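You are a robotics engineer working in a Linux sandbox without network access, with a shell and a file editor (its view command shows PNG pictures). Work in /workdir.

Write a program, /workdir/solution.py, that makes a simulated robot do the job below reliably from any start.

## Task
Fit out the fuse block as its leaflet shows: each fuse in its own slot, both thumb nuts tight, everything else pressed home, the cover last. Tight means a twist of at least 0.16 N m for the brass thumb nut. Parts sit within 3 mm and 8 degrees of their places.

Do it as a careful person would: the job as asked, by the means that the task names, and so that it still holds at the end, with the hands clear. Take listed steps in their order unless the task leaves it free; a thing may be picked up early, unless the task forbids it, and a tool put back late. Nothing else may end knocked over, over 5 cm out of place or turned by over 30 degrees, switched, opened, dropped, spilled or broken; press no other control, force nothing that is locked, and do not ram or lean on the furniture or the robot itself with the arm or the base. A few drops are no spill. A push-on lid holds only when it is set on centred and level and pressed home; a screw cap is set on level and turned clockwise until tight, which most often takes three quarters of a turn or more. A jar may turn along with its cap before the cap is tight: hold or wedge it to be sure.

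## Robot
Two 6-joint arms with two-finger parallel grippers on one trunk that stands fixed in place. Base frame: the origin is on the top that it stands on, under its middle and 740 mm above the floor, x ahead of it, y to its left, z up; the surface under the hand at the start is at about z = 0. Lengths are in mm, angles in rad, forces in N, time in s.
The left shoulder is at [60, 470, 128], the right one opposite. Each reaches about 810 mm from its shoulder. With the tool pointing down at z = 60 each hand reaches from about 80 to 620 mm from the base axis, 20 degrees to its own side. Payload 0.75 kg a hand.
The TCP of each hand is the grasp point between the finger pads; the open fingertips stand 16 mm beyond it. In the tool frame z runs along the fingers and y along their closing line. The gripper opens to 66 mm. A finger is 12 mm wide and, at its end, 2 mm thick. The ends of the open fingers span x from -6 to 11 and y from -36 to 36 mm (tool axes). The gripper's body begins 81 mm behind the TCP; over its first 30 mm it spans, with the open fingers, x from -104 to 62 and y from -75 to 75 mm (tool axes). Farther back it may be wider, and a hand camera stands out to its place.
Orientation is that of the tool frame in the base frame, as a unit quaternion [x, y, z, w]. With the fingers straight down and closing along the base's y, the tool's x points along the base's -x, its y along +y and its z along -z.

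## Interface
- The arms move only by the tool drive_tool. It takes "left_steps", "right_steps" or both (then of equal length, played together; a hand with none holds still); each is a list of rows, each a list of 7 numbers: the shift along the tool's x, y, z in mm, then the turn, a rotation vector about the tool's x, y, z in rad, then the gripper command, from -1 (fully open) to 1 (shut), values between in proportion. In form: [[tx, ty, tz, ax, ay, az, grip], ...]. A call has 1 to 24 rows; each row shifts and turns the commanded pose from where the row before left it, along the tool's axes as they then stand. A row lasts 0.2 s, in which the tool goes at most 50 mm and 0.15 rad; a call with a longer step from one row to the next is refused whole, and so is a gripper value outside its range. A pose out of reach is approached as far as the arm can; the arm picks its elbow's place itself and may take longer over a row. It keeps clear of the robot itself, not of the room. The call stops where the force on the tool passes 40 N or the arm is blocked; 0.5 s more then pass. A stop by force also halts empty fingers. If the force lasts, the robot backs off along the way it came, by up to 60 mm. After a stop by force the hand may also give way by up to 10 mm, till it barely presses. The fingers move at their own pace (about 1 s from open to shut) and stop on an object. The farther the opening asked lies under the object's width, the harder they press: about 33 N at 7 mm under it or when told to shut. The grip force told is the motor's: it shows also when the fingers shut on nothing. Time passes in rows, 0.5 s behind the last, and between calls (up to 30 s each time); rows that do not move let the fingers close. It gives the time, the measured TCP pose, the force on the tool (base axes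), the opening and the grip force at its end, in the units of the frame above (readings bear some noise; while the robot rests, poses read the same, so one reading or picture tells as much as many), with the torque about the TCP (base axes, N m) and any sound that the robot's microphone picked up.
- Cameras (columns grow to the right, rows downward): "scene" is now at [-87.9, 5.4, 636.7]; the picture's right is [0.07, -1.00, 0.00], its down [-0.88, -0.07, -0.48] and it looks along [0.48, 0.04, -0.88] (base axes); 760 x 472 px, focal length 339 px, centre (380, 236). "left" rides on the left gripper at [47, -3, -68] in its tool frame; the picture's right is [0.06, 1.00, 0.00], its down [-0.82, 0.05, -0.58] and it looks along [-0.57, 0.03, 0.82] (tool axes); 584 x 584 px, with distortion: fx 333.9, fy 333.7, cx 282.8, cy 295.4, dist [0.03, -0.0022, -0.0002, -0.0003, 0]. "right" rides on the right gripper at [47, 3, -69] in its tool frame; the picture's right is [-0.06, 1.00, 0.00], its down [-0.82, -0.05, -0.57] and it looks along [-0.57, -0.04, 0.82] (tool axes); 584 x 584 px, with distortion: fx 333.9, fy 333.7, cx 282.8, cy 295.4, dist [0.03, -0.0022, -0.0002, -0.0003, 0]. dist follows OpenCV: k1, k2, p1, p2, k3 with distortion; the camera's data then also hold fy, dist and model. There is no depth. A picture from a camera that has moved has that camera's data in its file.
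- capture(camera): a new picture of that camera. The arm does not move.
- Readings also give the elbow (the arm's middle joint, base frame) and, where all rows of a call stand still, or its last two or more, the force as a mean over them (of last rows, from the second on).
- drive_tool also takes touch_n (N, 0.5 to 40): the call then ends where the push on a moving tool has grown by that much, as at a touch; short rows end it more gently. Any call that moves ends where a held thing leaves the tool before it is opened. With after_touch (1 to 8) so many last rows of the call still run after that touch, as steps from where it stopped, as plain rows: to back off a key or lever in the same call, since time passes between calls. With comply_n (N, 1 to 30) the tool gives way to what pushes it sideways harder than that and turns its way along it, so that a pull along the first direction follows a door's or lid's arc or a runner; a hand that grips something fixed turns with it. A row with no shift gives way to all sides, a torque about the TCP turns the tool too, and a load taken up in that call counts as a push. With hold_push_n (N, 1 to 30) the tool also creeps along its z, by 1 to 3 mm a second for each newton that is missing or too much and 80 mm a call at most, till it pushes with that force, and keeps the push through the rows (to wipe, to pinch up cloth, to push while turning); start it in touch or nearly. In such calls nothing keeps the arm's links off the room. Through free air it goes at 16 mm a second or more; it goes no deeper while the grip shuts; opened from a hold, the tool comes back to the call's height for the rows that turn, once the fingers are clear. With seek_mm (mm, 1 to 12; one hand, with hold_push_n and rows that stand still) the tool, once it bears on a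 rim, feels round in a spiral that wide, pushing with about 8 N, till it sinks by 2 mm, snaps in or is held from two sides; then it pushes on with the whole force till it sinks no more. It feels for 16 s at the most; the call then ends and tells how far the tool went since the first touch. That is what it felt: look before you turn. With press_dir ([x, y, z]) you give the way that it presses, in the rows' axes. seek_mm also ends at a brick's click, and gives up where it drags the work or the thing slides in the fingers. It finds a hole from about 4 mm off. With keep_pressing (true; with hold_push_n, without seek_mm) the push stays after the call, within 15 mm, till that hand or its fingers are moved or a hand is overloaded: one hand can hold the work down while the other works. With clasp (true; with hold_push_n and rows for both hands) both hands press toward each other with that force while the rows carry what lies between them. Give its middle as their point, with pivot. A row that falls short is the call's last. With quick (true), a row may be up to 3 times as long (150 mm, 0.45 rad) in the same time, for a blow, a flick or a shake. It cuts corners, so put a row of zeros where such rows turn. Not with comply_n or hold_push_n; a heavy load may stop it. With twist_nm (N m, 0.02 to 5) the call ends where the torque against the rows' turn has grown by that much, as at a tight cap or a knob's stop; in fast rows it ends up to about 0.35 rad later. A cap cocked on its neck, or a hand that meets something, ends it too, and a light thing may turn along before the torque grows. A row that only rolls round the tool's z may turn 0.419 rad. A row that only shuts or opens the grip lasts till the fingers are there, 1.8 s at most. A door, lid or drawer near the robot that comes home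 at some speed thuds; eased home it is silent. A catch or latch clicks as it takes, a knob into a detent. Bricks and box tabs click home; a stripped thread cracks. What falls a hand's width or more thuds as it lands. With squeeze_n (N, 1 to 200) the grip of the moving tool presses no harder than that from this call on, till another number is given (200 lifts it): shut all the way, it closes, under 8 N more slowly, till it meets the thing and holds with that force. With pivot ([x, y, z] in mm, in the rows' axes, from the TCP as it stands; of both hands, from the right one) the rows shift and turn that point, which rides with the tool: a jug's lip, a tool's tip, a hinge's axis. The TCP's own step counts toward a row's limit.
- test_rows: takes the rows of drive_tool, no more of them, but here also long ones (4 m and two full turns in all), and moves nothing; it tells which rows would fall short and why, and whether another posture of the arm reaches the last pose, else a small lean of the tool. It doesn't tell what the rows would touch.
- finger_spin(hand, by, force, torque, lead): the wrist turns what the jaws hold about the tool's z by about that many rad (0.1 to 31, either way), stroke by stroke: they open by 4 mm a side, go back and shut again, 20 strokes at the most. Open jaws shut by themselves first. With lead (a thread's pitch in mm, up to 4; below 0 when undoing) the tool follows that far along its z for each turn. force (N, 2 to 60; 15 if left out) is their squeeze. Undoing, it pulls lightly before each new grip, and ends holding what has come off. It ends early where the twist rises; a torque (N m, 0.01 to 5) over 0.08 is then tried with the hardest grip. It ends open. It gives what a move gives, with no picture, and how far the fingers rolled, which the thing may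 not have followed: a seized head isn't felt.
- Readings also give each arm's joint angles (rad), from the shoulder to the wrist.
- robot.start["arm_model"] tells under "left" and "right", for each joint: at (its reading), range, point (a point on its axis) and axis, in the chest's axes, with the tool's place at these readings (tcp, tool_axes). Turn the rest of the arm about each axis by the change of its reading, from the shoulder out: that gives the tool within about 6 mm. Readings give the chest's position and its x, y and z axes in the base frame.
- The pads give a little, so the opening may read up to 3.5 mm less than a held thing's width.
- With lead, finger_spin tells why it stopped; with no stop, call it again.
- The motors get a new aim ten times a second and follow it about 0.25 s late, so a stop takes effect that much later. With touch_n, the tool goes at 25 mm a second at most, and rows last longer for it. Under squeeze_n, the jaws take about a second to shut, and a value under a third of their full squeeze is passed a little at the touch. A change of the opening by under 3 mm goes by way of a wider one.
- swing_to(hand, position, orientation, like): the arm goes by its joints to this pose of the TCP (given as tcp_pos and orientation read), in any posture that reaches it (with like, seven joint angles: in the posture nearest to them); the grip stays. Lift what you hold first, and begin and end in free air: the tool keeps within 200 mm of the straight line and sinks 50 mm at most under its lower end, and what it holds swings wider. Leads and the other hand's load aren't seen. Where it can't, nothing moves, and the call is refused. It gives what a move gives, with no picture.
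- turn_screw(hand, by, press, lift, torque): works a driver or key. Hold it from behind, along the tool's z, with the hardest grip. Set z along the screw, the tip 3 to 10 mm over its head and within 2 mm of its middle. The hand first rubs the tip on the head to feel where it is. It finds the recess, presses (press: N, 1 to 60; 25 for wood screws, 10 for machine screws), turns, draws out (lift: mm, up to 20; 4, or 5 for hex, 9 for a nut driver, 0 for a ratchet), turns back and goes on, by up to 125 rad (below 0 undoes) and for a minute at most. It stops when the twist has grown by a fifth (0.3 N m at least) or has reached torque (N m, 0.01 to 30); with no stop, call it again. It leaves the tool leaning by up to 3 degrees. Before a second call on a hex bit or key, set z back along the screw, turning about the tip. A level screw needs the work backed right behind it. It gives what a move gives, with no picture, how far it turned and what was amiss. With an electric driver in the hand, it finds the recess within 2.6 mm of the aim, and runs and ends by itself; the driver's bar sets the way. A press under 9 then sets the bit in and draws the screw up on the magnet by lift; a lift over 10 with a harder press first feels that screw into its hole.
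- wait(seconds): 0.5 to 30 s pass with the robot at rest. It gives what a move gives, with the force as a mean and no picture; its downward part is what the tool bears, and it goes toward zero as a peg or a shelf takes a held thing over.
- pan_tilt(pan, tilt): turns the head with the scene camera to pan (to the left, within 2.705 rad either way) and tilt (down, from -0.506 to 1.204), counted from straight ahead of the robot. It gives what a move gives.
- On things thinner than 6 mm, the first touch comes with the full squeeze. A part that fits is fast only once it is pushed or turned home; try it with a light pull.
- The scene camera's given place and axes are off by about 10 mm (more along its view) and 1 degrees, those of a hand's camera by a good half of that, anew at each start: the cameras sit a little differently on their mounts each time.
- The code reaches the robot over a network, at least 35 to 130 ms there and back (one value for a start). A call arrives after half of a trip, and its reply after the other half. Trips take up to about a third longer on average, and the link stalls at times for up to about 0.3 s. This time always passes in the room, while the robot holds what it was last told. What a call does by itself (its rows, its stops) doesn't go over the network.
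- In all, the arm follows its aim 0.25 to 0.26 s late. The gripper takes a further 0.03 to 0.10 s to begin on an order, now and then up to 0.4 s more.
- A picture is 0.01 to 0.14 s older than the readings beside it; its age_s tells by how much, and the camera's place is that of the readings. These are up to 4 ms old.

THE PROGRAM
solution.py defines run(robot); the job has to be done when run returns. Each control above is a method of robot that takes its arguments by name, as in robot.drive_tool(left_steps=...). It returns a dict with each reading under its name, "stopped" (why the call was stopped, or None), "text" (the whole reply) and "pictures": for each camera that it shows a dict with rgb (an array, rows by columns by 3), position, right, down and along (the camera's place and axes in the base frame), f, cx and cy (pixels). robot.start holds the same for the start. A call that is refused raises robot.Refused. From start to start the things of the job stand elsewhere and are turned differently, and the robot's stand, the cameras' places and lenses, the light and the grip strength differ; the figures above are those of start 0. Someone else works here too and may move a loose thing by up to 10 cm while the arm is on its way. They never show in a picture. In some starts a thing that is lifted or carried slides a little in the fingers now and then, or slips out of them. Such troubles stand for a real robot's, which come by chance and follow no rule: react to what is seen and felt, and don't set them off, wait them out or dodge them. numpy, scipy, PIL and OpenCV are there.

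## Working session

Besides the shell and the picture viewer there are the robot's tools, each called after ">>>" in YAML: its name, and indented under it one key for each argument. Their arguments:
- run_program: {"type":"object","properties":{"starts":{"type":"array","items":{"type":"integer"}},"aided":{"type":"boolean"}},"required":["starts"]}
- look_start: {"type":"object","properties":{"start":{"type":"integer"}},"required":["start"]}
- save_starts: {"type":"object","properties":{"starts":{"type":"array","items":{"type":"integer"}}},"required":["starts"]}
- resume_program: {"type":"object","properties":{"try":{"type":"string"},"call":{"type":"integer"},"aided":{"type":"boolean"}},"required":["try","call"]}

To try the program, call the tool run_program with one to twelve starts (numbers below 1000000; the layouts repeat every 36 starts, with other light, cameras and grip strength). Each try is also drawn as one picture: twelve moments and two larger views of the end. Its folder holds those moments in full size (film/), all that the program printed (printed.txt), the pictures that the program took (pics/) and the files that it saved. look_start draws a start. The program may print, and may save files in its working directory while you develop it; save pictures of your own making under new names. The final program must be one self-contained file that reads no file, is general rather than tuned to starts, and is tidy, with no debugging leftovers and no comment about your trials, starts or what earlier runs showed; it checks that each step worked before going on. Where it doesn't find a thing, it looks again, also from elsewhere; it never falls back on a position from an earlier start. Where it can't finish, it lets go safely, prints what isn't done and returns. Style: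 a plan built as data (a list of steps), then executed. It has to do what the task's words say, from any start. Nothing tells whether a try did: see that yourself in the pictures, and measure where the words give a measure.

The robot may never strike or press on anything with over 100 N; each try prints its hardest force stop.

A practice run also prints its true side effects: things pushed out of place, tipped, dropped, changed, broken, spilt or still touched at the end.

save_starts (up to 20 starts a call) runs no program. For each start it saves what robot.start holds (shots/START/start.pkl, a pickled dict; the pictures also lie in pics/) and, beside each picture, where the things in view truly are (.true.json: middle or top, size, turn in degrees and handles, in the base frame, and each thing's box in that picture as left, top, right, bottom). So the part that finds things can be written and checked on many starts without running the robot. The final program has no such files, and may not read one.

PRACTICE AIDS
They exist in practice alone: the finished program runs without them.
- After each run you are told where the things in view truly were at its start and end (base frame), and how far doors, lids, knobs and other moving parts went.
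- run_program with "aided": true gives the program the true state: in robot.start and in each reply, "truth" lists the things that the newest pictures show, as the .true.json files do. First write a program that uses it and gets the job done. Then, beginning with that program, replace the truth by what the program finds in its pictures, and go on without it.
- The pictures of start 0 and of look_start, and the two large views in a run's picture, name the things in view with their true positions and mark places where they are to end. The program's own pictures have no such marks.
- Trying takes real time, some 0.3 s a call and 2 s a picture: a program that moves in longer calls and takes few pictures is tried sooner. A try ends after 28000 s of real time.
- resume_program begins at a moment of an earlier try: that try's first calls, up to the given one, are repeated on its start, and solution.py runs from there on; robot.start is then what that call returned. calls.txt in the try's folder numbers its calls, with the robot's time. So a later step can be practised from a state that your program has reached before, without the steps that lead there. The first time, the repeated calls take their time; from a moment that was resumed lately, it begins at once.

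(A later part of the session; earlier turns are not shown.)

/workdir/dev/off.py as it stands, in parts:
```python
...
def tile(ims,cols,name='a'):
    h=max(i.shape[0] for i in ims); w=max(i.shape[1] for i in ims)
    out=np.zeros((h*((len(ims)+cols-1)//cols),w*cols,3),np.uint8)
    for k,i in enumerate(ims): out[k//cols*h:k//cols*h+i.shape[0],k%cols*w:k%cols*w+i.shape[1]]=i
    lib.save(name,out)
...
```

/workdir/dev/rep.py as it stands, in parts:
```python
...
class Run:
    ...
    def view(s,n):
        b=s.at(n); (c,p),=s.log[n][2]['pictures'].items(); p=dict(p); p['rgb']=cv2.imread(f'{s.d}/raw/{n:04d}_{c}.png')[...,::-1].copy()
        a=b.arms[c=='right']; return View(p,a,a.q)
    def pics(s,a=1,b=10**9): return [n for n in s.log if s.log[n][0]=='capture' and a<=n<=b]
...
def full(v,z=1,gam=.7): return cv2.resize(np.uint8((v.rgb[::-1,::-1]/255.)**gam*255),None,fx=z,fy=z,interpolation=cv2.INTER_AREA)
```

```bash
cd /workdir/dev; cat > t1.py <<'E'
from rep import *
r=Run(sys.argv[1]); side=sys.argv[4]
for n in range(int(sys.argv[2]),int(sys.argv[3])):
    nm,kw,rep=r.log[n]
    if nm=='capture': print(n,'pic',[(t['centre'],t['yaw'],t['tilt']) for t in rep['truth'] if 'nut' in t['name']]); continue
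    rows=kw.get(side+'_steps',[])
    print(n,nm[:5],len(rows),'roll %.2f'%sum(x[5] for x in rows),{k[:2]:v for k,v in kw.items() if k in('twist_nm','squeeze_n')},*[rep.get(side+'_'+k) for k in ('tcp_pos','opening','finger_force','torque','contact_force')],rep[side+'_joint angles'][6],(rep['stopped'] or '')[11:75],rep.get('heard',''))
E
python3 t1.py 035_start189 432 462 left | cut -c1-200; python3 t1.py 035_start189 536 560 left | cut -c1-200; python3 - <<'E'
from rep import *
r=Run('035_start189'); print([t for t in r.log[r.pics(560,600)[0]][2]['truth'] if 'nut' in t['name']][:1])
E
```

```text
432 drive 0 roll 0.00 {} [331.1, 413.3, 283.6] 65.9 0.1 [-0.02, -0.03, -0.01] [0.1, -0.1, -0.2] 0.202  
433 drive 0 roll 0.00 {} [331.1, 413.3, 283.6] 65.9 0.1 [0.02, 0.0, -0.01] [-0.1, 0.4, -0.3] 0.202  
434 drive 0 roll 0.00 {} [331.1, 413.3, 283.6] 65.9 0.1 [0.0, 0.02, 0.02] [-0.2, -0.3, 0.1] 0.202  
435 drive 0 roll 0.00 {} [331.1, 413.3, 283.6] 65.9 0.0 [0.03, -0.01, 0.02] [0.8, 1.1, -0.5] 0.202  
436 drive 0 roll 0.00 {'sq': 20} [331.1, 413.3, 283.6] 65.9 0.1 [0.0, -0.06, -0.02] [-0.1, 0.2, 0.5] 0.202  
437 drive 0 roll 0.00 {'tw': 0.1} [331.1, 413.3, 283.6] 65.9 0.0 [0.0, 0.02, 0.02] [-0.6, -0.4, 0.0] 0.202 row 3 (right hand): the torque grew by the amount asked; the com 
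438 drive 0 roll 0.00 {} [331.1, 413.3, 283.6] 65.9 0.1 [-0.02, 0.0, 0.02] [0.9, -0.4, 1.0] 0.202  
439 drive 0 roll 0.00 {} [331.1, 413.3, 283.6] 65.9 0.1 [-0.03, 0.0, 0.01] [0.1, -0.5, 0.6] 0.202  
440 swing 0 roll 0.00 {} [331.1, 413.3, 283.6] 65.9 0.1 [0.01, 0.0, 0.0] [0.5, 0.5, -0.1] 0.202  
441 drive 0 roll 0.00 {} [331.1, 413.3, 283.6] 65.9 0.0 [0.03, -0.02, -0.04] [-0.3, 0.9, -0.4] 0.202  
442 drive 0 roll 0.00 {} [331.1, 413.3, 283.6] 65.9 0.2 [-0.02, 0.0, 0.02] [0.5, -0.9, 0.8] 0.202  
443 drive 0 roll 0.00 {'sq': 200} [331.1, 413.3, 283.6] 65.9 0.1 [0.0, 0.0, 0.02] [-0.7, 0.0, -0.2] 0.202  
444 drive 0 roll 0.00 {'tw': 0.21} [331.1, 413.3, 283.6] 65.9 0.1 [0.0, -0.01, -0.02] [-0.2, 0.0, 0.3] 0.202 row 10 (right hand): the torque grew by the amount asked; the co 
445 drive 0 roll 0.00 {} [331.1, 413.3, 283.6] 65.9 0.1 [0.03, 0.0, 0.03] [-0.3, -0.8, -0.9] 0.202  
446 drive 0 roll 0.00 {} [331.1, 413.3, 283.6] 65.9 0.1 [0.01, 0.0, 0.0] [-0.7, -0.3, -1.0] 0.202  
447 drive 0 roll 0.00 {'sq': 200} [331.1, 413.3, 283.6] 65.9 0.0 [0.03, -0.01, 0.0] [-0.2, -1.1, 0.2] 0.202  
448 drive 0 roll 0.00 {'tw': 0.21} [331.1, 413.3, 283.6] 65.9 0.2 [-0.04, -0.02, 0.0] [0.1, 0.0, 0.5] 0.202 row 11 (right hand): the torque grew by the amount asked; the co 
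449 drive 0 roll 0.00 {} [331.1, 413.3, 283.6] 65.9 0.0 [0.05, -0.04, 0.02] [0.6, -0.5, 0.4] 0.202  
450 drive 0 roll 0.00 {} [331.1, 413.3, 283.6] 65.9 0.1 [-0.01, 0.01, -0.02] [-0.7, 0.2, 0.2] 0.202  
451 drive 0 roll 0.00 {'sq': 200} [331.1, 413.3, 283.6] 65.9 0.0 [-0.05, 0.01, 0.01] [-0.4, -0.2, 0.0] 0.202  
452 drive 0 roll 0.00 {'tw': 0.21} [331.1, 413.3, 283.6] 65.9 0.1 [-0.01, 0.02, 0.01] [0.0, 0.0, -0.3] 0.202 row 12 (right hand): the torque grew by the amount asked; the co 
453 drive 0 roll 0.00 {} [331.1, 413.3, 283.6] 65.9 0.1 [-0.03, -0.03, -0.02] [0.2, 1.5, 0.0] 0.202  
454 drive 0 roll 0.00 {} [331.1, 413.3, 283.6] 65.9 0.1 [0.0, 0.04, 0.0] [1.2, -0.2, 0.2] 0.202  
455 drive 0 roll 0.00 {'sq': 200} [331.1, 413.3, 283.6] 65.9 0.0 [-0.04, 0.02, -0.03] [0.9, 0.3, 0.0] 0.202  
456 drive 0 roll 0.00 {'tw': 0.21} [331.1, 413.3, 283.6] 65.9 0.1 [0.03, 0.03, -0.04] [0.4, 0.4, 0.2] 0.202 row 12 (right hand): the torque grew by the amount asked; the co 
457 drive 0 roll 0.00 {} [331.1, 413.3, 283.6] 65.9 0.0 [-0.01, 0.03, 0.0] [0.3, 0.1, 0.0] 0.202  
458 drive 0 roll 0.00 {} [331.1, 413.3, 283.6] 65.9 0.0 [0.01, -0.03, 0.0] [0.8, -0.6, -0.4] 0.202  
459 drive 0 roll 0.00 {'sq': 200} [331.1, 413.3, 283.6] 65.9 0.0 [0.0, 0.01, 0.01] [0.1, 1.0, -0.6] 0.202  
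460 drive 0 roll 0.00 {'tw': 0.21} [331.1, 413.3, 283.6] 65.9 0.0 [0.01, 0.02, -0.02] [-0.6, -0.9, -0.3] 0.202 row 13 (right hand): the torque grew by the amount asked; the co 
461 drive 0 roll 0.00 {} [331.1, 413.3, 283.6] 65.9 0.2 [0.01, 0.03, -0.03] [-0.4, 0.2, 0.1] 0.202  
536 drive 0 roll 0.00 {'tw': 0.21} [331.1, 413.3, 283.6] 65.9 0.2 [0.0, -0.01, 0.0] [0.3, -0.2, 0.5] 0.202 row 19 (right hand): the torque grew by the amount asked; the co 
537 drive 0 roll 0.00 {} [331.1, 413.3, 283.6] 65.9 0.1 [0.03, 0.0, 0.01] [0.2, 0.0, -0.5] 0.202  
538 drive 0 roll 0.00 {} [331.1, 413.3, 283.6] 65.9 0.1 [0.02, 0.04, -0.01] [0.4, 0.7, -0.4] 0.202  
539 drive 0 roll 0.00 {'sq': 200} [331.1, 413.3, 283.6] 65.9 0.1 [0.01, 0.02, 0.0] [-0.8, 0.5, -0.4] 0.202  
540 drive 0 roll 0.00 {'tw': 0.21} [331.1, 413.3, 283.6] 65.9 0.1 [0.01, -0.01, -0.01] [0.5, 0.2, -0.3] 0.202 row 19 (right hand): the torque grew by the amount asked; the co 
541 drive 0 roll 0.00 {} [331.1, 413.3, 283.6] 65.9 0.0 [0.03, 0.02, 0.03] [-0.1, 0.7, -0.8] 0.202  
542 drive 0 roll 0.00 {} [331.1, 413.3, 283.6] 65.9 0.0 [-0.02, -0.01, 0.0] [-0.1, -0.2, -0.1] 0.202  
543 drive 0 roll 0.00 {'sq': 200} [331.1, 413.3, 283.6] 65.9 0.0 [0.03, -0.02, 0.01] [0.0, 0.8, -1.1] 0.202  
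544 drive 0 roll 0.00 {'tw': 0.21} [331.1, 413.3, 283.6] 65.9 0.1 [-0.02, -0.02, -0.02] [-0.2, 0.3, -0.1] 0.202 row 19 (right hand): the torque grew by the amount asked; the co 
545 drive 0 roll 0.00 {} [331.1, 413.3, 283.6] 65.9 0.1 [0.0, -0.02, -0.03] [-0.4, -0.9, 0.2] 0.202  
546 drive 0 roll 0.00 {} [331.1, 413.3, 283.6] 65.9 0.2 [-0.01, -0.02, -0.02] [0.3, -0.3, 0.0] 0.202  
547 drive 0 roll 0.00 {'sq': 200} [331.1, 413.3, 283.6] 65.9 0.0 [0.02, 0.03, -0.01] [0.1, -0.1, 0.6] 0.202  
548 drive 0 roll 0.00 {'tw': 0.21} [331.1, 413.3, 283.6] 65.9 0.1 [0.01, 0.02, 0.01] [-0.2, 0.5, -0.9] 0.202 row 20 (right hand): the torque grew by the amount asked; the co 
549 drive 0 roll 0.00 {} [331.1, 413.3, 283.6] 65.9 0.1 [-0.03, 0.04, -0.02] [0.0, 0.4, -1.0] 0.202  
550 drive 0 roll 0.00 {} [331.1, 413.3, 283.6] 65.9 0.0 [0.01, -0.02, -0.01] [0.6, 0.4, 0.2] 0.202  
551 drive 0 roll 0.00 {} [331.1, 413.3, 283.6] 65.9 0.0 [-0.01, -0.01, 0.01] [0.1, 0.1, 0.4] 0.202  
552 swing 0 roll 0.00 {} [331.1, 413.3, 283.6] 65.9 0.1 [0.02, -0.01, -0.02] [0.4, -0.9, 0.1] 0.202  
553 drive 0 roll 0.00 {} [331.1, 413.3, 283.6] 65.9 0.1 [0.01, -0.05, -0.02] [0.2, -0.9, -1.1] 0.202  
554 pic [([323.0, -118.0, 51.0], -60.0, 0), ([267.0, -118.0, 51.0], 102.0, 0)]
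555 drive 0 roll 0.00 {} [331.1, 413.3, 283.6] 65.9 0.0 [0.02, -0.01, -0.02] [0.1, -0.1, -0.9] 0.202  
556 pic [([323.0, -118.0, 51.0], -60.0, 0), ([267.0, -118.0, 51.0], 102.0, 0)]
557 drive 0 roll 0.00 {} [331.1, 413.3, 283.6] 65.9 0.1 [0.02, -0.01, 0.0] [0.1, -0.3, 0.2] 0.202  
558 drive 0 roll 0.00 {} [331.1, 413.3, 283.6] 65.9 0.0 [-0.03, 0.01, 0.03] [-0.3, 0.2, 0.8] 0.202  
559 pic [([323.0, -118.0, 51.0], -60.0, 0), ([267.0, -118.0, 51.0], 102.0, 0)]Traceback (most recent call last):
  File "<stdin>", line 2, in <module>
IndexError: list index out of range
```

```bash
cd /workdir/dev; python3 t1.py 035_start189 436 453 right | cut -c1-150; python3 t1.py 035_start189 543 585 right | cut -c1-150;  python3 - <<'E'
from rep import *
r=Run('035_start189'); print([t for t in r.log[556][2]['truth'] if 'nut' in t['name']][:1])
E
grep -A12 "SETBACK the nut" ../runs/035_start189/out.txt | cut -c1-120
```

```text
436 drive 1 roll 0.00 {'sq': 20} [271.2, -124.2, 62.4] 21.9 19.8 [0.04, -0.07, 0.0] [-0.7, -0.6, 4.5] 0.208  
437 drive 6 roll 1.57 {'tw': 0.1} [270.7, -124.0, 62.3] 21.9 19.2 [0.05, -0.02, -0.11] [-0.6, 0.7, -1.7] 0.768 row 3 (right hand): the torque grew by 
438 drive 1 roll 0.00 {} [271.4, -124.6, 62.2] 29.9 0.1 [0.02, 0.0, 0.03] [-0.5, -0.5, -0.1] 0.763  
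439 drive 2 roll -0.56 {} [271.5, -124.0, 62.3] 30.3 0.0 [0.02, 0.04, -0.03] [-0.1, -0.2, 0.3] 0.216  
440 swing 0 roll 0.00 {} [271.3, -124.4, 62.4] 30.0 0.1 [-0.01, 0.0, 0.0] [-0.7, -0.6, -0.9] 0.213  
441 drive 20 roll 0.44 {} [274.1, -123.4, 83.0] 30.0 0.1 [0.02, -0.01, 0.04] [0.2, 0.1, -2.2] 0.642  
442 drive 6 roll -0.01 {} [273.0, -122.9, 63.6] 30.0 0.0 [-0.03, 0.01, 0.01] [0.2, 0.4, 0.2] 0.649  
443 drive 1 roll 0.00 {'sq': 200} [273.1, -123.2, 63.2] 22.3 24.3 [-0.08, -0.03, -0.04] [0.5, -1.1, 7.7] 0.649  
444 drive 24 roll 0.60 {'tw': 0.21} [272.7, -123.6, 63.0] 22.0 24.6 [0.05, -0.05, -0.1] [0.4, 1.0, -1.8] 0.86 row 10 (right hand): the torque grew by 
445 drive 1 roll 0.00 {} [272.2, -124.0, 63.1] 30.1 0.1 [0.01, 0.0, -0.04] [-0.3, 0.0, -0.5] 0.853  
446 drive 1 roll -0.21 {} [272.3, -123.8, 63.1] 30.1 0.0 [-0.01, -0.02, -0.06] [-0.2, -0.7, -0.9] 0.654  
447 drive 1 roll 0.00 {'sq': 200} [272.6, -123.4, 63.1] 22.6 24.9 [-0.1, -0.03, -0.06] [0.2, 1.2, 1.0] 0.648  
448 drive 24 roll 0.60 {'tw': 0.21} [272.8, -123.7, 63.1] 22.1 24.8 [0.06, -0.08, -0.07] [0.2, -1.0, -0.4] 0.883 row 11 (right hand): the torque grew 
449 drive 1 roll 0.00 {} [272.2, -124.1, 63.1] 30.1 0.0 [0.04, -0.02, -0.01] [-1.6, -0.4, -0.1] 0.881  
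450 drive 1 roll -0.24 {} [272.7, -123.3, 63.1] 30.1 0.1 [0.0, 0.01, -0.03] [0.4, 0.9, -0.5] 0.654  
451 drive 1 roll 0.00 {'sq': 200} [272.6, -123.4, 63.2] 22.5 24.9 [0.15, -0.01, -0.05] [-0.9, 0.3, 0.2] 0.651  
452 drive 24 roll 0.60 {'tw': 0.21} [273.0, -123.6, 63.2] 22.0 25.0 [0.06, -0.08, -0.09] [1.3, -0.5, 0.2] 0.897 row 12 (right hand): the torque grew b
543 drive 1 roll 0.00 {'sq': 200} [272.4, -123.3, 62.0] 22.4 24.5 [0.01, -0.01, -0.02] [0.7, 0.1, 0.3] 0.653  
544 drive 24 roll 0.60 {'tw': 0.21} [272.6, -123.8, 62.0] 22.0 25.0 [0.04, -0.07, -0.09] [0.1, 0.9, 0.1] 1.093 row 19 (right hand): the torque grew by
545 drive 1 roll 0.00 {} [272.0, -124.2, 62.3] 30.0 0.1 [0.05, -0.04, -0.03] [-0.4, -0.8, -0.4] 1.093  
546 drive 2 roll -0.44 {} [272.3, -124.0, 62.3] 30.0 0.1 [0.01, -0.03, 0.01] [0.1, -1.0, -0.2] 0.663  
547 drive 1 roll 0.00 {'sq': 200} [272.4, -123.6, 62.2] 22.2 25.0 [-0.06, 0.04, -0.02] [-0.8, -0.5, 3.4] 0.658  
548 drive 24 roll 0.60 {'tw': 0.21} [272.9, -124.0, 62.2] 21.7 25.4 [0.13, -0.11, 0.0] [-0.2, 0.1, -0.1] 1.103 row 20 (right hand): the torque grew by
549 drive 1 roll 0.00 {} [272.1, -124.3, 62.2] 30.0 0.0 [0.01, -0.04, -0.05] [0.1, 0.0, -0.4] 1.103  
550 drive 2 roll -0.44 {} [272.5, -123.9, 62.2] 30.0 0.2 [0.05, -0.02, -0.03] [-0.6, -1.2, -0.6] 0.667  
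551 drive 5 roll 0.01 {} [272.5, -124.2, 100.8] 30.0 0.1 [0.04, -0.02, 0.0] [0.4, -0.1, -1.2] 0.661  
552 swing 0 roll 0.00 {} [272.3, -124.5, 101.2] 30.0 0.0 [0.03, -0.04, 0.0] [-0.2, -0.3, -1.0] 0.661  
553 drive 10 roll 0.18 {} [272.8, -121.4, 146.7] 66.3 0.2 [-0.06, 0.01, 0.01] [0.8, 0.0, 1.4] 0.834  
554 pic [([323.0, -118.0, 51.0], -60.0, 0), ([267.0, -118.0, 51.0], 102.0, 0)]
555 drive 16 roll -1.75 {} [272.0, -120.0, 137.3] 66.3 0.1 [-0.02, 0.04, -0.06] [2.1, 2.5, 0.2] -0.904  
556 pic [([323.0, -118.0, 51.0], -60.0, 0), ([267.0, -118.0, 51.0], 102.0, 0)]
557 drive 1 roll 0.00 {} [271.1, -120.4, 137.2] 30.0 0.1 [0.01, 0.01, -0.02] [0.2, 2.0, -0.2] -0.911  
558 drive 13 roll 1.13 {} [271.6, -123.7, 102.3] 30.0 0.0 [-0.04, -0.01, 0.05] [-0.5, -1.0, -0.2] 0.209  
559 pic [([323.0, -118.0, 51.0], -60.0, 0), ([267.0, -118.0, 51.0], 102.0, 0)]
560 drive 6 roll 0.01 {} [272.4, -122.7, 82.5] 30.0 0.0 [0.01, 0.0, 0.03] [-0.1, 0.7, 1.1] 0.209  
561 drive 6 roll -0.01 {} [272.0, -123.0, 65.2] 30.0 0.0 [-0.07, 0.0, -0.01] [-1.4, -1.0, 5.1] 0.218  
562 drive 1 roll 0.00 {'sq': 20} [272.0, -123.3, 64.8] 22.6 19.5 [-0.11, 0.0, 0.04] [0.7, -0.6, 8.5] 0.22  
563 drive 6 roll 1.57 {'tw': 0.1} [272.2, -123.4, 63.6] 22.5 19.2 [-0.03, 0.01, -0.07] [-1.7, 0.9, -0.4] 0.628 row 3 (right hand): the torque grew by 
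564 drive 1 roll 0.00 {} [272.6, -122.7, 63.4] 30.3 0.1 [-0.01, 0.01, -0.03] [0.9, 1.0, 0.6] 0.618  
565 drive 1 roll -0.41 {} [272.2, -124.1, 63.6] 30.3 0.1 [0.01, 0.01, -0.05] [0.2, 0.7, -0.2] 0.215  
566 swing 0 roll 0.00 {} [271.9, -124.6, 63.6] 30.3 0.1 [0.03, -0.04, 0.02] [0.4, -0.9, -0.3] 0.209  
567 drive 20 roll 0.45 {} [273.6, -122.6, 83.6] 30.3 0.0 [0.04, 0.02, 0.01] [-0.6, -0.3, -1.1] 0.642  
568 drive 6 roll -0.01 {} [273.4, -122.9, 64.3] 30.3 0.0 [-0.01, 0.0, 0.03] [0.5, 0.4, 0.8] 0.649  
569 drive 1 roll 0.00 {'sq': 200} [273.4, -123.2, 64.1] 22.4 25.0 [0.06, 0.04, 0.02] [0.7, -0.9, 4.0] 0.649  
570 drive 24 roll 0.60 {'tw': 0.21} [273.2, -124.3, 62.8] 22.4 25.1 [-0.02, -0.01, 0.24] [0.5, -0.7, 3.5] 1.234  
571 drive 1 roll 0.00 {} [272.0, -124.2, 61.8] 30.6 0.0 [0.04, -0.03, 0.04] [-0.9, -0.9, 1.5] 1.244  
572 drive 2 roll -0.58 {} [272.5, -123.7, 61.7] 30.6 0.0 [-0.01, 0.03, -0.04] [-0.1, 0.5, 0.7] 0.684  
573 drive 21 roll -0.45 {} [272.5, -122.6, 83.6] 30.6 0.1 [0.03, 0.02, -0.05] [-0.2, 0.4, -1.0] 0.22  
574 drive 6 roll -0.01 {} [272.0, -124.0, 63.1] 30.6 0.5 [-0.04, 0.02, -0.04] [-1.5, 0.3, 2.7] 0.216  
575 drive 1 roll 0.00 {'sq': 20} [271.4, -123.9, 62.6] 22.8 19.6 [0.04, 0.03, -0.02] [-0.4, -1.1, 3.3] 0.213  
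576 drive 6 roll 1.57 {'tw': 0.1} [269.1, -124.9, 62.3] 22.1 18.8 [0.01, 0.02, -0.12] [-0.7, -1.4, -0.4] 0.611 row 3 (right hand): the torque grew by 
577 drive 1 roll 0.00 {} [269.8, -124.2, 62.3] 29.8 0.0 [-0.03, -0.02, 0.0] [0.2, -0.5, -0.3] 0.599  
578 drive 1 roll -0.40 {} [270.5, -123.9, 62.1] 29.8 0.0 [0.01, 0.03, -0.04] [0.3, -0.2, -0.8] 0.209  
579 swing 0 roll 0.00 {} [270.4, -123.9, 62.2] 29.8 0.1 [0.04, -0.02, -0.03] [-0.2, -0.4, -0.3] 0.206  
580 drive 20 roll 0.46 {} [272.8, -123.1, 82.7] 29.8 0.1 [0.03, 0.03, 0.02] [-0.5, -0.3, -1.1] 0.642  
581 drive 6 roll -0.01 {} [273.6, -123.1, 63.9] 29.8 0.0 [-0.01, -0.01, 0.04] [0.6, 0.6, 1.8] 0.646  
582 drive 1 roll 0.00 {'sq': 200} [273.3, -123.3, 63.3] 22.2 24.9 [0.03, 0.06, 0.07] [1.0, 1.5, 4.3] 0.651  
583 drive 24 roll 0.60 {'tw': 0.21} [273.6, -124.3, 62.5] 22.3 25.1 [0.08, -0.08, 0.17] [1.2, -0.3, 4.0] 1.243  
584 drive 1 roll 0.00 {} [272.7, -124.1, 62.3] 30.6 0.1 [0.01, -0.03, 0.06] [-0.8, -0.1, 1.1] 1.248  
[{'name': 'brass thumb nut', 'centre': [323.0, -118.0, 51.0], 'size': [24.0, 24.0, 13.0], 'yaw': -60.0, 'tilt': 0, 'foot_top_z': [45.0, 58.0]}]
 550 1029.1 SETBACK the nut does not come tight
 556 1038.1 at seat [ 1.32 -1.02 -4.84] 0.742
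 559 1047.0 block here [ 0.67 -0.55 -0.02] [-0.09 -0.06 -0.1 ]
 563 1052.8 stroke 20 23.429 [-0.12 -0.48  0.02] 22.5 -0.07 True 
 570 1071.2 stroke 200 33.482 [ 0.46 -1.26  0.89] 22.4 0.24 False 
 576 1082.1 stroke 20 22.786 [3.17 0.72 1.41] 22.1 -0.12 True 
 583 1100.0 stroke 200 33.888 [ 0.08 -1.42  1.2 ] 22.3 0.17 False 
 591 1113.3 stroke 20 24.899 [ 0.52 -0.39  0.64] 22.7 -0.06 True 
 598 1130.6 stroke 200 30.437 [2.74 0.19 1.01] 22.3 -0.01 True 
 606 1146.1 stroke 200 33.564 [2.69 0.29 1.48] 22.1 0.28 False 
 613 1158.0 stroke 20 24.965 [2.98 0.7  1.06] 22.1 -0.13 True 
 621 1178.2 stroke 200 33.206 [-0.21 -1.53  1.67] 22.1 0.25 False 
 629 1191.8 stroke 20 27.123 [3.32 0.78 2.5 ] 22.3 -0.11 True 
```

```bash
cd /workdir/dev; for a in "440 451" "482 487" "497 501" "539 544"; do python3 t1.py 035_start186 $a right | cut -c1-150; echo; done;  grep -B1 "not between" ../runs/035_start{194,211}/out.txt | cut -c1-150; grep -B1 "not between" ../runs/033_start*/out.txt | cut -c1-150
```

```text
440 drive 1 roll 0.00 {'sq': 20} [261.7, -5.8, 60.9] 22.2 17.8 [0.06, 0.01, -0.03] [-0.8, 0.0, 3.0] 0.34  
441 drive 6 roll 1.57 {'tw': 0.1} [261.7, -4.8, 60.5] 22.2 18.4 [0.04, 0.0, 0.03] [-1.2, 0.9, 4.6] 1.897  
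442 drive 1 roll 0.00 {} [259.5, -6.8, 60.2] 29.4 0.1 [0.07, -0.06, -0.04] [-2.9, -4.1, 4.5] 1.911  
443 drive 4 roll -1.56 {} [262.0, -6.9, 56.9] 30.1 0.1 [-0.01, 0.01, -0.03] [-0.1, -0.5, 0.5] 0.37  
444 drive 7 roll -0.02 {} [262.4, -5.0, 79.3] 30.0 0.1 [0.03, -0.05, 0.01] [-0.2, 0.7, -1.5] 0.342  
445 drive 5 roll 0.01 {} [262.0, -5.2, 62.5] 30.0 0.1 [-0.05, 0.0, 0.0] [-1.1, 1.0, 2.9] 0.34  
446 drive 1 roll 0.00 {'sq': 20} [262.2, -5.0, 61.8] 22.0 18.2 [-0.07, 0.02, -0.03] [-1.3, -0.6, 7.1] 0.339  
447 drive 6 roll 1.57 {'tw': 0.1} [262.2, -5.0, 61.5] 22.0 18.1 [0.0, 0.0, 0.0] [-2.4, -1.6, 5.5] 1.895  
448 drive 1 roll 0.00 {} [260.6, -5.4, 60.5] 30.0 0.0 [-0.02, -0.02, 0.0] [-2.0, -2.4, 2.1] 1.901  
449 drive 4 roll -1.56 {} [265.6, -6.8, 59.1] 29.9 0.0 [-0.04, 0.05, -0.02] [0.0, -0.7, 0.2] 0.368  
450 drive 7 roll -0.02 {} [263.2, -4.2, 80.8] 29.9 0.1 [0.04, 0.02, 0.0] [0.2, -0.1, -1.2] 0.344  

482 drive 1 roll 0.00 {'sq': 20} [262.6, -4.8, 63.9] 22.2 18.5 [-0.1, 0.04, -0.01] [-0.7, -2.6, 8.8] 0.34  
483 drive 6 roll 1.57 {'tw': 0.1} [262.8, -5.6, 63.6] 22.2 18.2 [0.03, -0.07, 0.07] [-0.4, -4.0, 6.3] 1.897  
484 drive 1 roll 0.00 {} [261.3, -4.7, 60.6] 29.8 0.0 [-0.02, 0.04, 0.02] [-0.9, -0.8, 2.4] 1.908  
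485 drive 4 roll -1.56 {} [263.6, -6.4, 58.9] 30.5 0.6 [0.02, 0.01, -0.01] [-0.1, -1.5, 0.5] 0.36  
486 drive 6 roll -0.02 {} [264.1, -4.5, 80.2] 30.0 0.1 [0.02, -0.01, -0.02] [0.1, -0.4, -1.2] 0.34  

497 pic [([323.0, -18.0, 51.0], -114.0, 0), ([267.0, -18.0, 55.0], 62.0, 0)]
498 drive 5 roll 0.00 {} [263.4, -4.6, 81.4] 29.6 0.1 [-0.02, 0.01, -0.03] [0.5, 0.2, 0.6] 0.342  
499 drive 6 roll -0.01 {} [262.9, -3.5, 66.1] 30.0 0.1 [-0.18, -0.02, -0.07] [-0.2, -1.4, 7.5] 0.342  
500 drive 5 roll 0.01 {} [262.3, -4.6, 83.0] 29.8 0.1 [0.02, 0.0, 0.01] [-0.4, -0.3, -1.1] 0.342  

539 drive 2 roll -0.01 {} [261.9, -4.1, 80.5] 30.5 0.0 [0.02, 0.04, -0.03] [1.3, 2.7, -0.1] 0.34  
540 drive 6 roll 0.01 {} [262.5, -4.8, 63.4] 30.0 0.3 [-0.08, -0.01, -0.07] [0.2, 0.0, 4.8] 0.34  
541 drive 1 roll 0.00 {'sq': 20} [262.4, -5.1, 63.0] 22.5 18.3 [-0.12, 0.05, -0.02] [-0.5, -1.0, 6.7] 0.339  
542 drive 6 roll 1.57 {'tw': 0.1} [262.3, -5.3, 63.0] 22.5 18.2 [-0.03, 0.01, 0.03] [-2.1, -2.0, 5.9] 1.899  
543 drive 1 roll 0.00 {} [261.4, -4.9, 61.0] 29.8 0.1 [-0.01, 0.0, -0.02] [-0.4, -0.4, 0.8] 1.904  

../runs/035_start194/out.txt- 243  429.8 stroke 20 89.46 [ 0.96 -0.15  1.11] 22.1 0.04 False 
../runs/035_start194/out.txt: 246  437.9 SETBACK the nut is not between the fingers
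--
../runs/035_start211/out.txt- 472  843.9 stroke 20 88.947 [ 1.07 -1.58 -1.15] 22.2 0.08 False 
../runs/035_start211/out.txt: 475  852.2 SETBACK the nut is not between the fingers
```

```bash
cd /workdir/dev; for a in "450 454" "486 490" "500 504" "544 547"; do python3 t1.py 035_start186 $a right | cut -c1-150; echo; done; python3 t1.py 035_start194 241 248 right | cut -c1-150; python3 t1.py 035_start211 470 477 right | cut -c1-150; cat > t5.py <<'E'
from rep import *
r=Run('035_start186')
print(r.pics(450,500))
tile([full(r.view(n),1)[150:480,130:460] for n in r.pics(450,500)[:6]],3)
E
python3 t5.py
```

```text
450 drive 7 roll -0.02 {} [263.2, -4.2, 80.8] 29.9 0.1 [0.04, 0.02, 0.0] [0.2, -0.1, -1.2] 0.344  
451 drive 6 roll 0.00 {} [262.8, -5.4, 62.5] 30.3 0.6 [-0.11, -0.04, -0.02] [0.0, -0.4, 4.7] 0.342  
452 drive 1 roll 0.00 {'sq': 20} [264.1, -6.3, 61.4] 26.6 16.8 [0.02, -0.03, -0.25] [-1.6, -1.9, 5.7] 0.342  
453 drive 1 roll 0.00 {} [263.7, -6.5, 60.2] 31.7 0.1 [-0.03, 0.02, -0.04] [0.1, -1.6, 1.3] 0.34  

486 drive 6 roll -0.02 {} [264.1, -4.5, 80.2] 30.0 0.1 [0.02, -0.01, -0.02] [0.1, -0.4, -1.2] 0.34  
487 drive 6 roll -0.00 {} [263.2, -5.4, 62.9] 30.3 0.3 [-0.07, 0.02, -0.02] [0.8, -0.7, 2.7] 0.34  
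488 drive 1 roll 0.00 {'sq': 20} [263.8, -6.0, 62.5] 25.9 14.2 [-0.03, 0.07, -0.19] [-2.2, -3.7, 6.1] 0.34  
489 drive 1 roll 0.00 {} [261.5, -4.9, 61.3] 30.7 0.1 [-0.01, -0.01, 0.02] [0.4, -0.1, 1.7] 0.34  

500 drive 5 roll 0.01 {} [262.3, -4.6, 83.0] 29.8 0.1 [0.02, 0.0, 0.01] [-0.4, -0.3, -1.1] 0.342  
501 drive 6 roll 0.00 {} [264.0, -5.5, 63.4] 29.6 0.6 [-0.06, 0.03, -0.04] [-0.2, -1.0, 1.8] 0.339  
502 drive 1 roll 0.00 {'sq': 20} [264.9, -6.0, 63.0] 27.0 17.1 [-0.01, 0.03, -0.17] [-1.5, -0.5, 8.1] 0.34  
503 drive 1 roll 0.00 {} [264.6, -6.0, 60.6] 31.0 0.0 [-0.02, 0.02, -0.02] [-0.1, -0.1, 0.0] 0.342  

544 drive 4 roll -1.56 {} [262.9, -6.5, 59.6] 29.7 0.3 [0.01, -0.05, -0.02] [-0.3, -1.2, 1.2] 0.365  
545 drive 1 roll 0.00 {'sq': 20} [263.2, -7.0, 59.1] 26.6 16.4 [-0.01, 0.02, -0.23] [-1.6, 0.2, 4.2] 0.354  
546 drive 1 roll 0.00 {} [264.2, -7.1, 59.0] 30.4 0.0 [0.0, 0.0, -0.02] [-0.2, -0.5, 0.9] 0.353  

241 drive 6 roll 0.01 {} [327.7, -23.4, 64.3] 30.2 0.1 [-0.02, 0.0, 0.03] [-0.6, 0.1, 1.2] -2.901  
242 drive 1 roll 0.00 {'sq': 20} [328.1, -23.7, 64.1] 22.1 18.3 [-0.06, -0.05, 0.02] [0.0, 0.1, 5.0] -2.901  
243 drive 6 roll 1.57 {'tw': 0.1} [328.1, -23.3, 63.8] 22.1 18.1 [-0.07, 0.03, 0.04] [0.0, 3.1, 6.5] -1.339  
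244 drive 1 roll 0.00 {} [328.0, -24.0, 63.0] 30.1 0.1 [0.01, 0.06, 0.01] [1.4, 0.9, 1.7] -1.328  
245 drive 4 roll -1.56 {} [326.3, -22.9, 62.1] 30.5 1.2 [0.03, 0.06, -0.12] [2.5, 3.4, 1.6] -2.871  
246 drive 1 roll 0.00 {'sq': 20} [326.2, -22.2, 62.1] 26.8 16.0 [0.02, 0.03, -0.31] [0.9, 2.3, 1.6] -2.876  
247 drive 1 roll 0.00 {} [326.1, -22.7, 62.1] 31.2 0.6 [0.08, -0.01, -0.04] [-1.1, 0.1, 2.1] -2.882  
470 drive 6 roll 0.00 {} [268.4, -119.2, 68.0] 30.3 0.1 [-0.12, -0.04, -0.02] [-2.1, -1.7, 8.8] 0.209  
471 drive 1 roll 0.00 {'sq': 20} [267.6, -119.5, 66.2] 22.2 17.5 [-0.02, 0.08, 0.08] [-1.6, -0.4, 8.5] 0.211  
472 drive 6 roll 1.57 {'tw': 0.1} [268.1, -121.2, 66.0] 22.2 17.7 [0.0, 0.05, 0.08] [-2.7, -3.3, 10.7] 1.765  
473 drive 1 roll 0.00 {} [266.7, -122.4, 66.2] 29.7 0.1 [0.07, -0.04, -0.02] [-2.7, -2.2, 2.2] 1.768  
474 drive 4 roll -1.55 {} [268.4, -120.3, 62.6] 30.5 0.1 [0.01, 0.02, -0.05] [-0.9, -1.6, 1.3] 0.244  
475 drive 1 roll 0.00 {'sq': 20} [269.2, -121.3, 62.6] 26.7 17.3 [0.01, -0.05, -0.17] [-0.7, -0.6, 3.5] 0.23  
476 drive 1 roll 0.00 {} [269.3, -120.6, 62.0] 30.7 0.5 [-0.05, 0.01, -0.03] [0.2, 0.8, 2.6] 0.227  
[456, 458, 461, 492, 494, 497]
```

View /workdir/view/a.png

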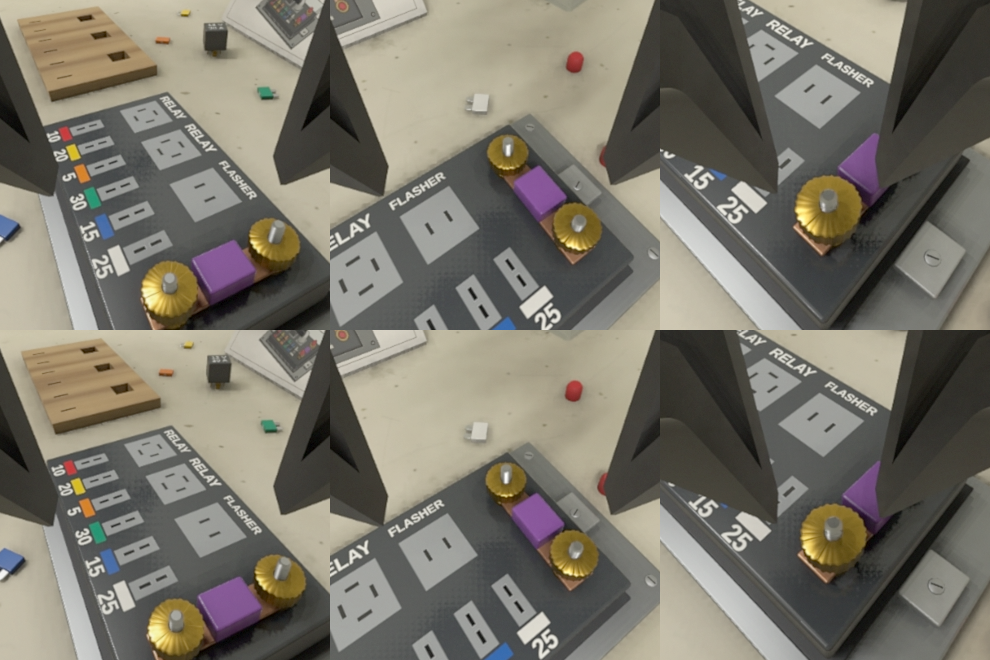

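```bash
cd /workdir; for s in 194 184; do echo == $s; grep -A60 "===== cover" runs/035_start$s/out.txt | grep -v -E "level|ident|admits" | cut -c1-170 | head -44; done; grep -h "STOP" runs/035_start184/out.txt | cut -c1-200
```

```text
== 194
1039 2005.1 ===== cover at (0, 0) cpu 286 real 2488 MB 436
1039 2005.1 look at cover [ 383.79 -334.35   -0.28] 1
1045 2018.1 plan cover 14 1.508
1045 2018.1 pick right [ 384.08 -330.03   89.9 ] z [ 0.07 -0.25 -0.97] x [ 0.25 -0.93  0.26] 66.0 0.698 [ 0.57  0.13  1.91 -0.31  1.23 -1.16]
1048 2023.9 hover right [-0.42  0.07 -0.  ] -0.108 0.657
1052 2029.3 down [ 0.09 -0.55 -2.35]
1054 2031.5 shut [ 0.35 -0.6  -3.31] 55.1 30.6
1057 2037.8 in hand 0.028 0.587
1057 2037.8    truth clear cover [-12.37  -0.18  -0.48] 0 91.0
1057 2037.8 block not sighted
1057 2037.8 insert right [ 0.26  0.   -0.97] 0.81 [ 1.25  0.84  0.57 -0.28  1.68 -1.95]
1060 2041.6    over [-0.89  1.21 27.21] [0.35 0.37 0.21] [1.4, 5.7, -0.5] 55.1 
1061 2043.2    21 [-0.52 -0.62 20.32] [-0.06  0.01 -0.05] [2.5, 6.4, -0.2] 55.1 
1062 2044.5    16 [-0.52 -0.56 15.21] [-0.05  0.01 -0.11] [-0.4, 1.6, 0.5] 55.1 
1063 2045.9    10 [-0.77 -0.6  10.17] [-0.05  0.06 -0.15] [0.3, 1.7, -0.2] 55.1 
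1064 2047.3    5 [-0.22 -0.57  4.17] [-0.05 -0.03 -0.09] [0.0, 2.3, -0.8] 55.1 
1065 2048.6    0 [-0.05 -0.71  2.61] [-0.11 -0.25 -0.1 ] [-0.2, 1.5, 4.4] 55.1 
1066 2049.8    press [0.68 6.33 2.39] [ 4.66 -1.77 -0.07] [8.3, -2.0, 29.2] 55.3 
1069 2053.8 in hand -0.933 0.404
1069 2053.8    truth clear cover [-9.57 -0.87 -1.69] 5 90.0
1069 2053.8 block not sighted
1069 2053.8 insert right [ 0.26  0.   -0.97] 0.81 [ 1.24  0.84  0.58 -0.28  1.67 -1.95]
1070 2055.3    over [ 1.51 -0.03 31.84] [ 0.22 -0.53  0.55] [1.2, 4.6, 3.3] 55.4 
1071 2057.3    21 [ 1.58 -3.02 27.12] [-0.48 -0.63  0.36] [3.4, 4.4, 6.3] 55.4 
1072 2062.7    seek [ 0.97 -4.47  2.49] [-3.57 -0.91 -1.52] [0.4, -2.5, 0.4] 55.8 
1073 2065.2    16 [ 1.   -2.4  10.95] [-0.09  0.09 -0.59] [-0.7, -1.8, -3.6] 55.5 
1074 2066.4    10 [ 0.84 -2.34 10.25] [-0.07 -0.1  -0.46] [3.6, 6.1, 1.0] 55.5 
1075 2067.8    5 [ 0.81 -2.09  7.36] [-0.05 -0.08 -0.49] [1.5, 5.9, 0.9] 55.5 
1077 2086.3    seek [-0.28 -0.2   2.16] [-0.41 -0.71  0.74] [-0.2, 1.4, 0.4] 55.4 
1078 2087.7    0 [-0.19 -0.06  2.48] [-0.2  -0.34  0.04] [-3.0, -4.5, 1.0] 55.4 
1079 2088.8    press [1.19 6.09 1.35] [ 4.29 -1.67  0.04] [9.9, 5.4, 34.4] 55.6 snap
1082 2092.5 HEARD pop
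1082 2092.5 SETBACK the cover has popped out again
1087 2104.8 at seat [1.39 0.66 1.74] 0.48
1087 2104.8 plan cover 28 0.342
1087 2104.8 pick left [306.79  51.73 106.69] z [-0.01  0.01 -1.  ] x [-0.01  1.    0.01] 27 0.207 [ 1.06  0.5   1.27 -0.05  1.43 -0.51]
1090 2108.5 hover left [-0.3  -0.01  0.  ] -0.292 0.322
1092 2112.2 down [ 0.15 -0.55 -1.47]
1094 2113.9 shut [ 0.29 -0.17 -2.27] 13.4 31.0
1097 2116.8 in hand 0.254 0.477
1097 2116.8    truth clear cover [-11.1   -1.01  -0.17] 1 90.0
1097 2116.8 block here [ 0.32  0.14 -0.  ] [0.15 0.06 0.03]
1097 2116.8 insert left [ 0. -0. -1.] 0.136 [ 1.06  0.48  1.19 -0.05  1.52 -0.51]
1098 2118.2    over [-0.3   0.27 28.77] [-0.08  0.39  0.14] [1.3, -3.2, -0.3] 13.4 
== 184
 975 1795.3 ===== cover at (0, 0) cpu 249 real 2288 MB 306
 975 1795.3 look at cover [ 514.83 -212.14   -3.09] 1
 981 1807.1 plan cover 14 1.445
 981 1807.1 pick right [ 515.04 -210.69   91.56] z [ 0.11  0.24 -0.97] x [-0.4  -0.88 -0.26] 27 0.699 [ 0.45  0.49  1.35  0.18  1.14 -0.73]
 984 1812.4 hover right [-0.66 -0.14  0.  ] -0.753 0.7
 989 1819.5 down [ 0.86  0.39 -0.43]
 991 1821.4 shut [ 0.45  0.45 -1.69] 13.2 23.4
 992 1823.0 SETBACK the fingers stand 0.0 mm apart on the cover
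 994 1826.1 look at cover [ 514.62 -211.62    0.  ] 1
1002 1838.3 plan cover 14 1.515
1002 1838.3 pick right [ 511.44 -208.92   89.9 ] z [ 0.23 -0.11 -0.97] x [ 0.87 -0.41  0.26] 66.0 0.707 [ 0.6   0.53  1.29 -0.25  1.24 -1.99]
1006 1847.7 hover right [-0.08  0.19  0.  ] 0.1 0.572
1010 1853.5 down [ 0.04 -0.13  0.46]
1012 1855.9 shut [-0.18  0.16 -0.8 ] 55.1 23.8
1015 1860.9 in hand 0.391 0.568
1015 1860.9    truth clear cover [-2.14 -3.   -1.18] 1 -90.0
1015 1860.9 block not sighted
1015 1860.9 insert right [ 0.26  0.   -0.97] 0.808 [ 1.24  0.72  0.74 -0.25  1.61 -1.9 ]
1017 1864.1    over [-0.97  1.15 27.53] [0.31 0.4  0.03] [-1.0, -5.6, -2.0] 55.1 
1018 1865.6    21 [-0.51  0.51 19.74] [0.09 0.29 0.15] [1.8, 3.5, -0.8] 55.1 
1019 1867.0    16 [-0.56  0.55 14.84] [0.1  0.27 0.05] [1.6, 5.9, -1.2] 55.1 
1020 1868.4    10 [ 0.49  0.45 12.59] [ 0.01 -0.    0.05] [2.3, 3.5, -0.8] 55.1 
1022 1887.2    seek [ 0.86 -1.15  0.81] [-1.44 -2.1  -0.82] [0.3, 1.4, 2.0] 55.7 
1023 1888.3    press [2.17 4.17 0.26] [ 2.41 -3.22 -0.5 ] [9.1, 4.0, 26.8] 55.7 
1024 1889.3 STOP stopped in row 2 (right hand): the force on the tool passed its limit at 46 N (the readings are from after the stop); the commande
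1024 1889.3    press [4.25 6.02 1.  ] [ 3.64 -3.99 -0.29] [0.2, 3.0, 5.4] 56.1 
1028 1893.9 in hand -2.52 0.349
1028 1893.9    truth clear cover [-0.54 -5.01  1.34] 5 -89.0
1028 1893.9 block not sighted
1028 1893.9 insert right [ 0.26  0.   -0.97] 0.808 [ 1.23  0.76  0.71 -0.24  1.62 -1.91]
1029 1895.7    over [-0.18  0.31 31.54] [ 0.3   0.1  -0.04] [-1.5, -4.5, -1.2] 55.9 
1030 1897.5    21 [ 1.02 -0.23 29.53] [-0.04 -0.7  -0.18] [1.5, 2.6, 0.1] 55.9 
1031 1902.4    seek [ 2.15 -0.78 -0.67] [-2.02 -0.7  -1.06] [0.5, 1.4, 4.7] 55.6 
1032 1903.6    press [ 2.1   6.34 -1.95] [ 2.59 -1.85 -1.23] [6.1, -4.8, 31.4] 56.0 snap
1037 1914.4 END cpu 254 real 2416
  58  133.1 STOP stopped in row 9 (right hand): the held thing left the tool; the commanded pose is now the measured one
 737 1319.5 STOP stopped in row 11 (left hand): the held thing left the tool; the commanded pose is now the measured one
1024 1889.3 STOP stopped in row 2 (right hand): the force on the tool passed its limit at 46 N (the readings are from after the stop); the commande
```

```bash
cd /workdir; for s in 189 191; do echo == $s; grep -B12 -A3 "given way" runs/035_start$s/out.txt | cut -c1-170; done
```

```text
== 189
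 796 1519.0 plan green fuse 78 14.997
 796 1519.0 pick right [320.05   0.44  58.39] z [-0.01  0.71 -0.71] x [ 0.01 -0.71 -0.71] 33 8.478 [ 0.9   0.43  1.78  1.02  0.56 -1.56]
 800 1534.7 hover right [ 0.25 -0.56  0.  ] -1.308 0.551
 802 1538.0 down [-0.41 -0.07  0.52]
 804 1539.8 shut [4.03 1.02 1.51] 17.9 24.9
 808 1548.8 in hand 0.287 0.382
 808 1548.8    truth green fuse [-2.74 -3.31  7.58] 178 90.0
 808 1548.8 block here [ 0.38 -0.7  -0.03] [-0.05  0.16 -0.08]
 808 1548.8 insert right [-0.    0.71 -0.71] 10.317 [0.92 0.2  2.06 1.14 0.52 1.48]
 810 1551.7    over [ 0.21 -0.65 11.11] [-0.2   0.17  0.18] [-1.7, -1.2, -0.1] 17.9 
 811 1553.1    6 [-0.05 -0.19  5.58] [-0.06  0.25  0.14] [0.7, 0.3, 0.0] 17.9 
 813 1571.5    seek [0.07 6.62 0.23] [-1.36 -0.14  3.33] [0.1, 1.0, 1.9] 17.9 
 814 1573.3 SETBACK the green fuse has given way in the fingers
 814 1573.3 put right [151.15 -56.05   2.9 ] 2.877
 822 1590.3 look at green fuse [165.   -56.05   0.  ] 1
 826 1599.4 level green fuse [182.43 -55.77   3.62] 0.83
== 191
 513  901.2 plan white fuse 78 12.293
 513  901.2 pick right [260.99 -60.66  53.94] z [-0.    0.71 -0.71] x [-0.    0.71  0.71] 33 6.561 [0.9  0.22 2.14 1.39 0.43 1.27]
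 516  912.0 hover right [ 0.82 -0.84  0.  ] -0.111 0.446
 518  915.7 down [-0.64  0.25  0.32]
 520  917.5 shut [-3.51  1.49  2.  ] 17.9 32.5
 523  923.9 in hand 0.074 0.297
 523  923.9    truth white fuse [5.48 2.98 6.36] 178 -90.0
 523  923.9 block here [ 1.09 -1.19  1.22] [ 0.19 -0.5   0.22]
 523  923.9 insert right [ 0.   -0.71 -0.71] 5.743 [ 1.23  0.64  1.28 -0.19  1.93  2.76]
 524  926.0    over [ 0.08  0.44 12.38] [-0.44  0.05 -0.08] [-0.4, -0.2, 0.4] 17.9 
 525  927.6    6 [-0.45 -2.1   6.03] [-0.67  0.02  0.1 ] [0.0, -2.8, 1.3] 17.9 
 527  946.2    seek [ 0.27 -8.25  0.31] [ 1.01  0.56 -1.01] [0.7, -0.9, 1.2] 17.9 
 528  948.0 SETBACK the white fuse has given way in the fingers
 528  948.0 put right [ 91.15 -86.64   2.9 ] 2.881
 535  961.0 look at white fuse [105.   -86.64   0.  ] 1
 540  973.1 level white fuse [122.22 -85.47   3.8 ] 0.667
```

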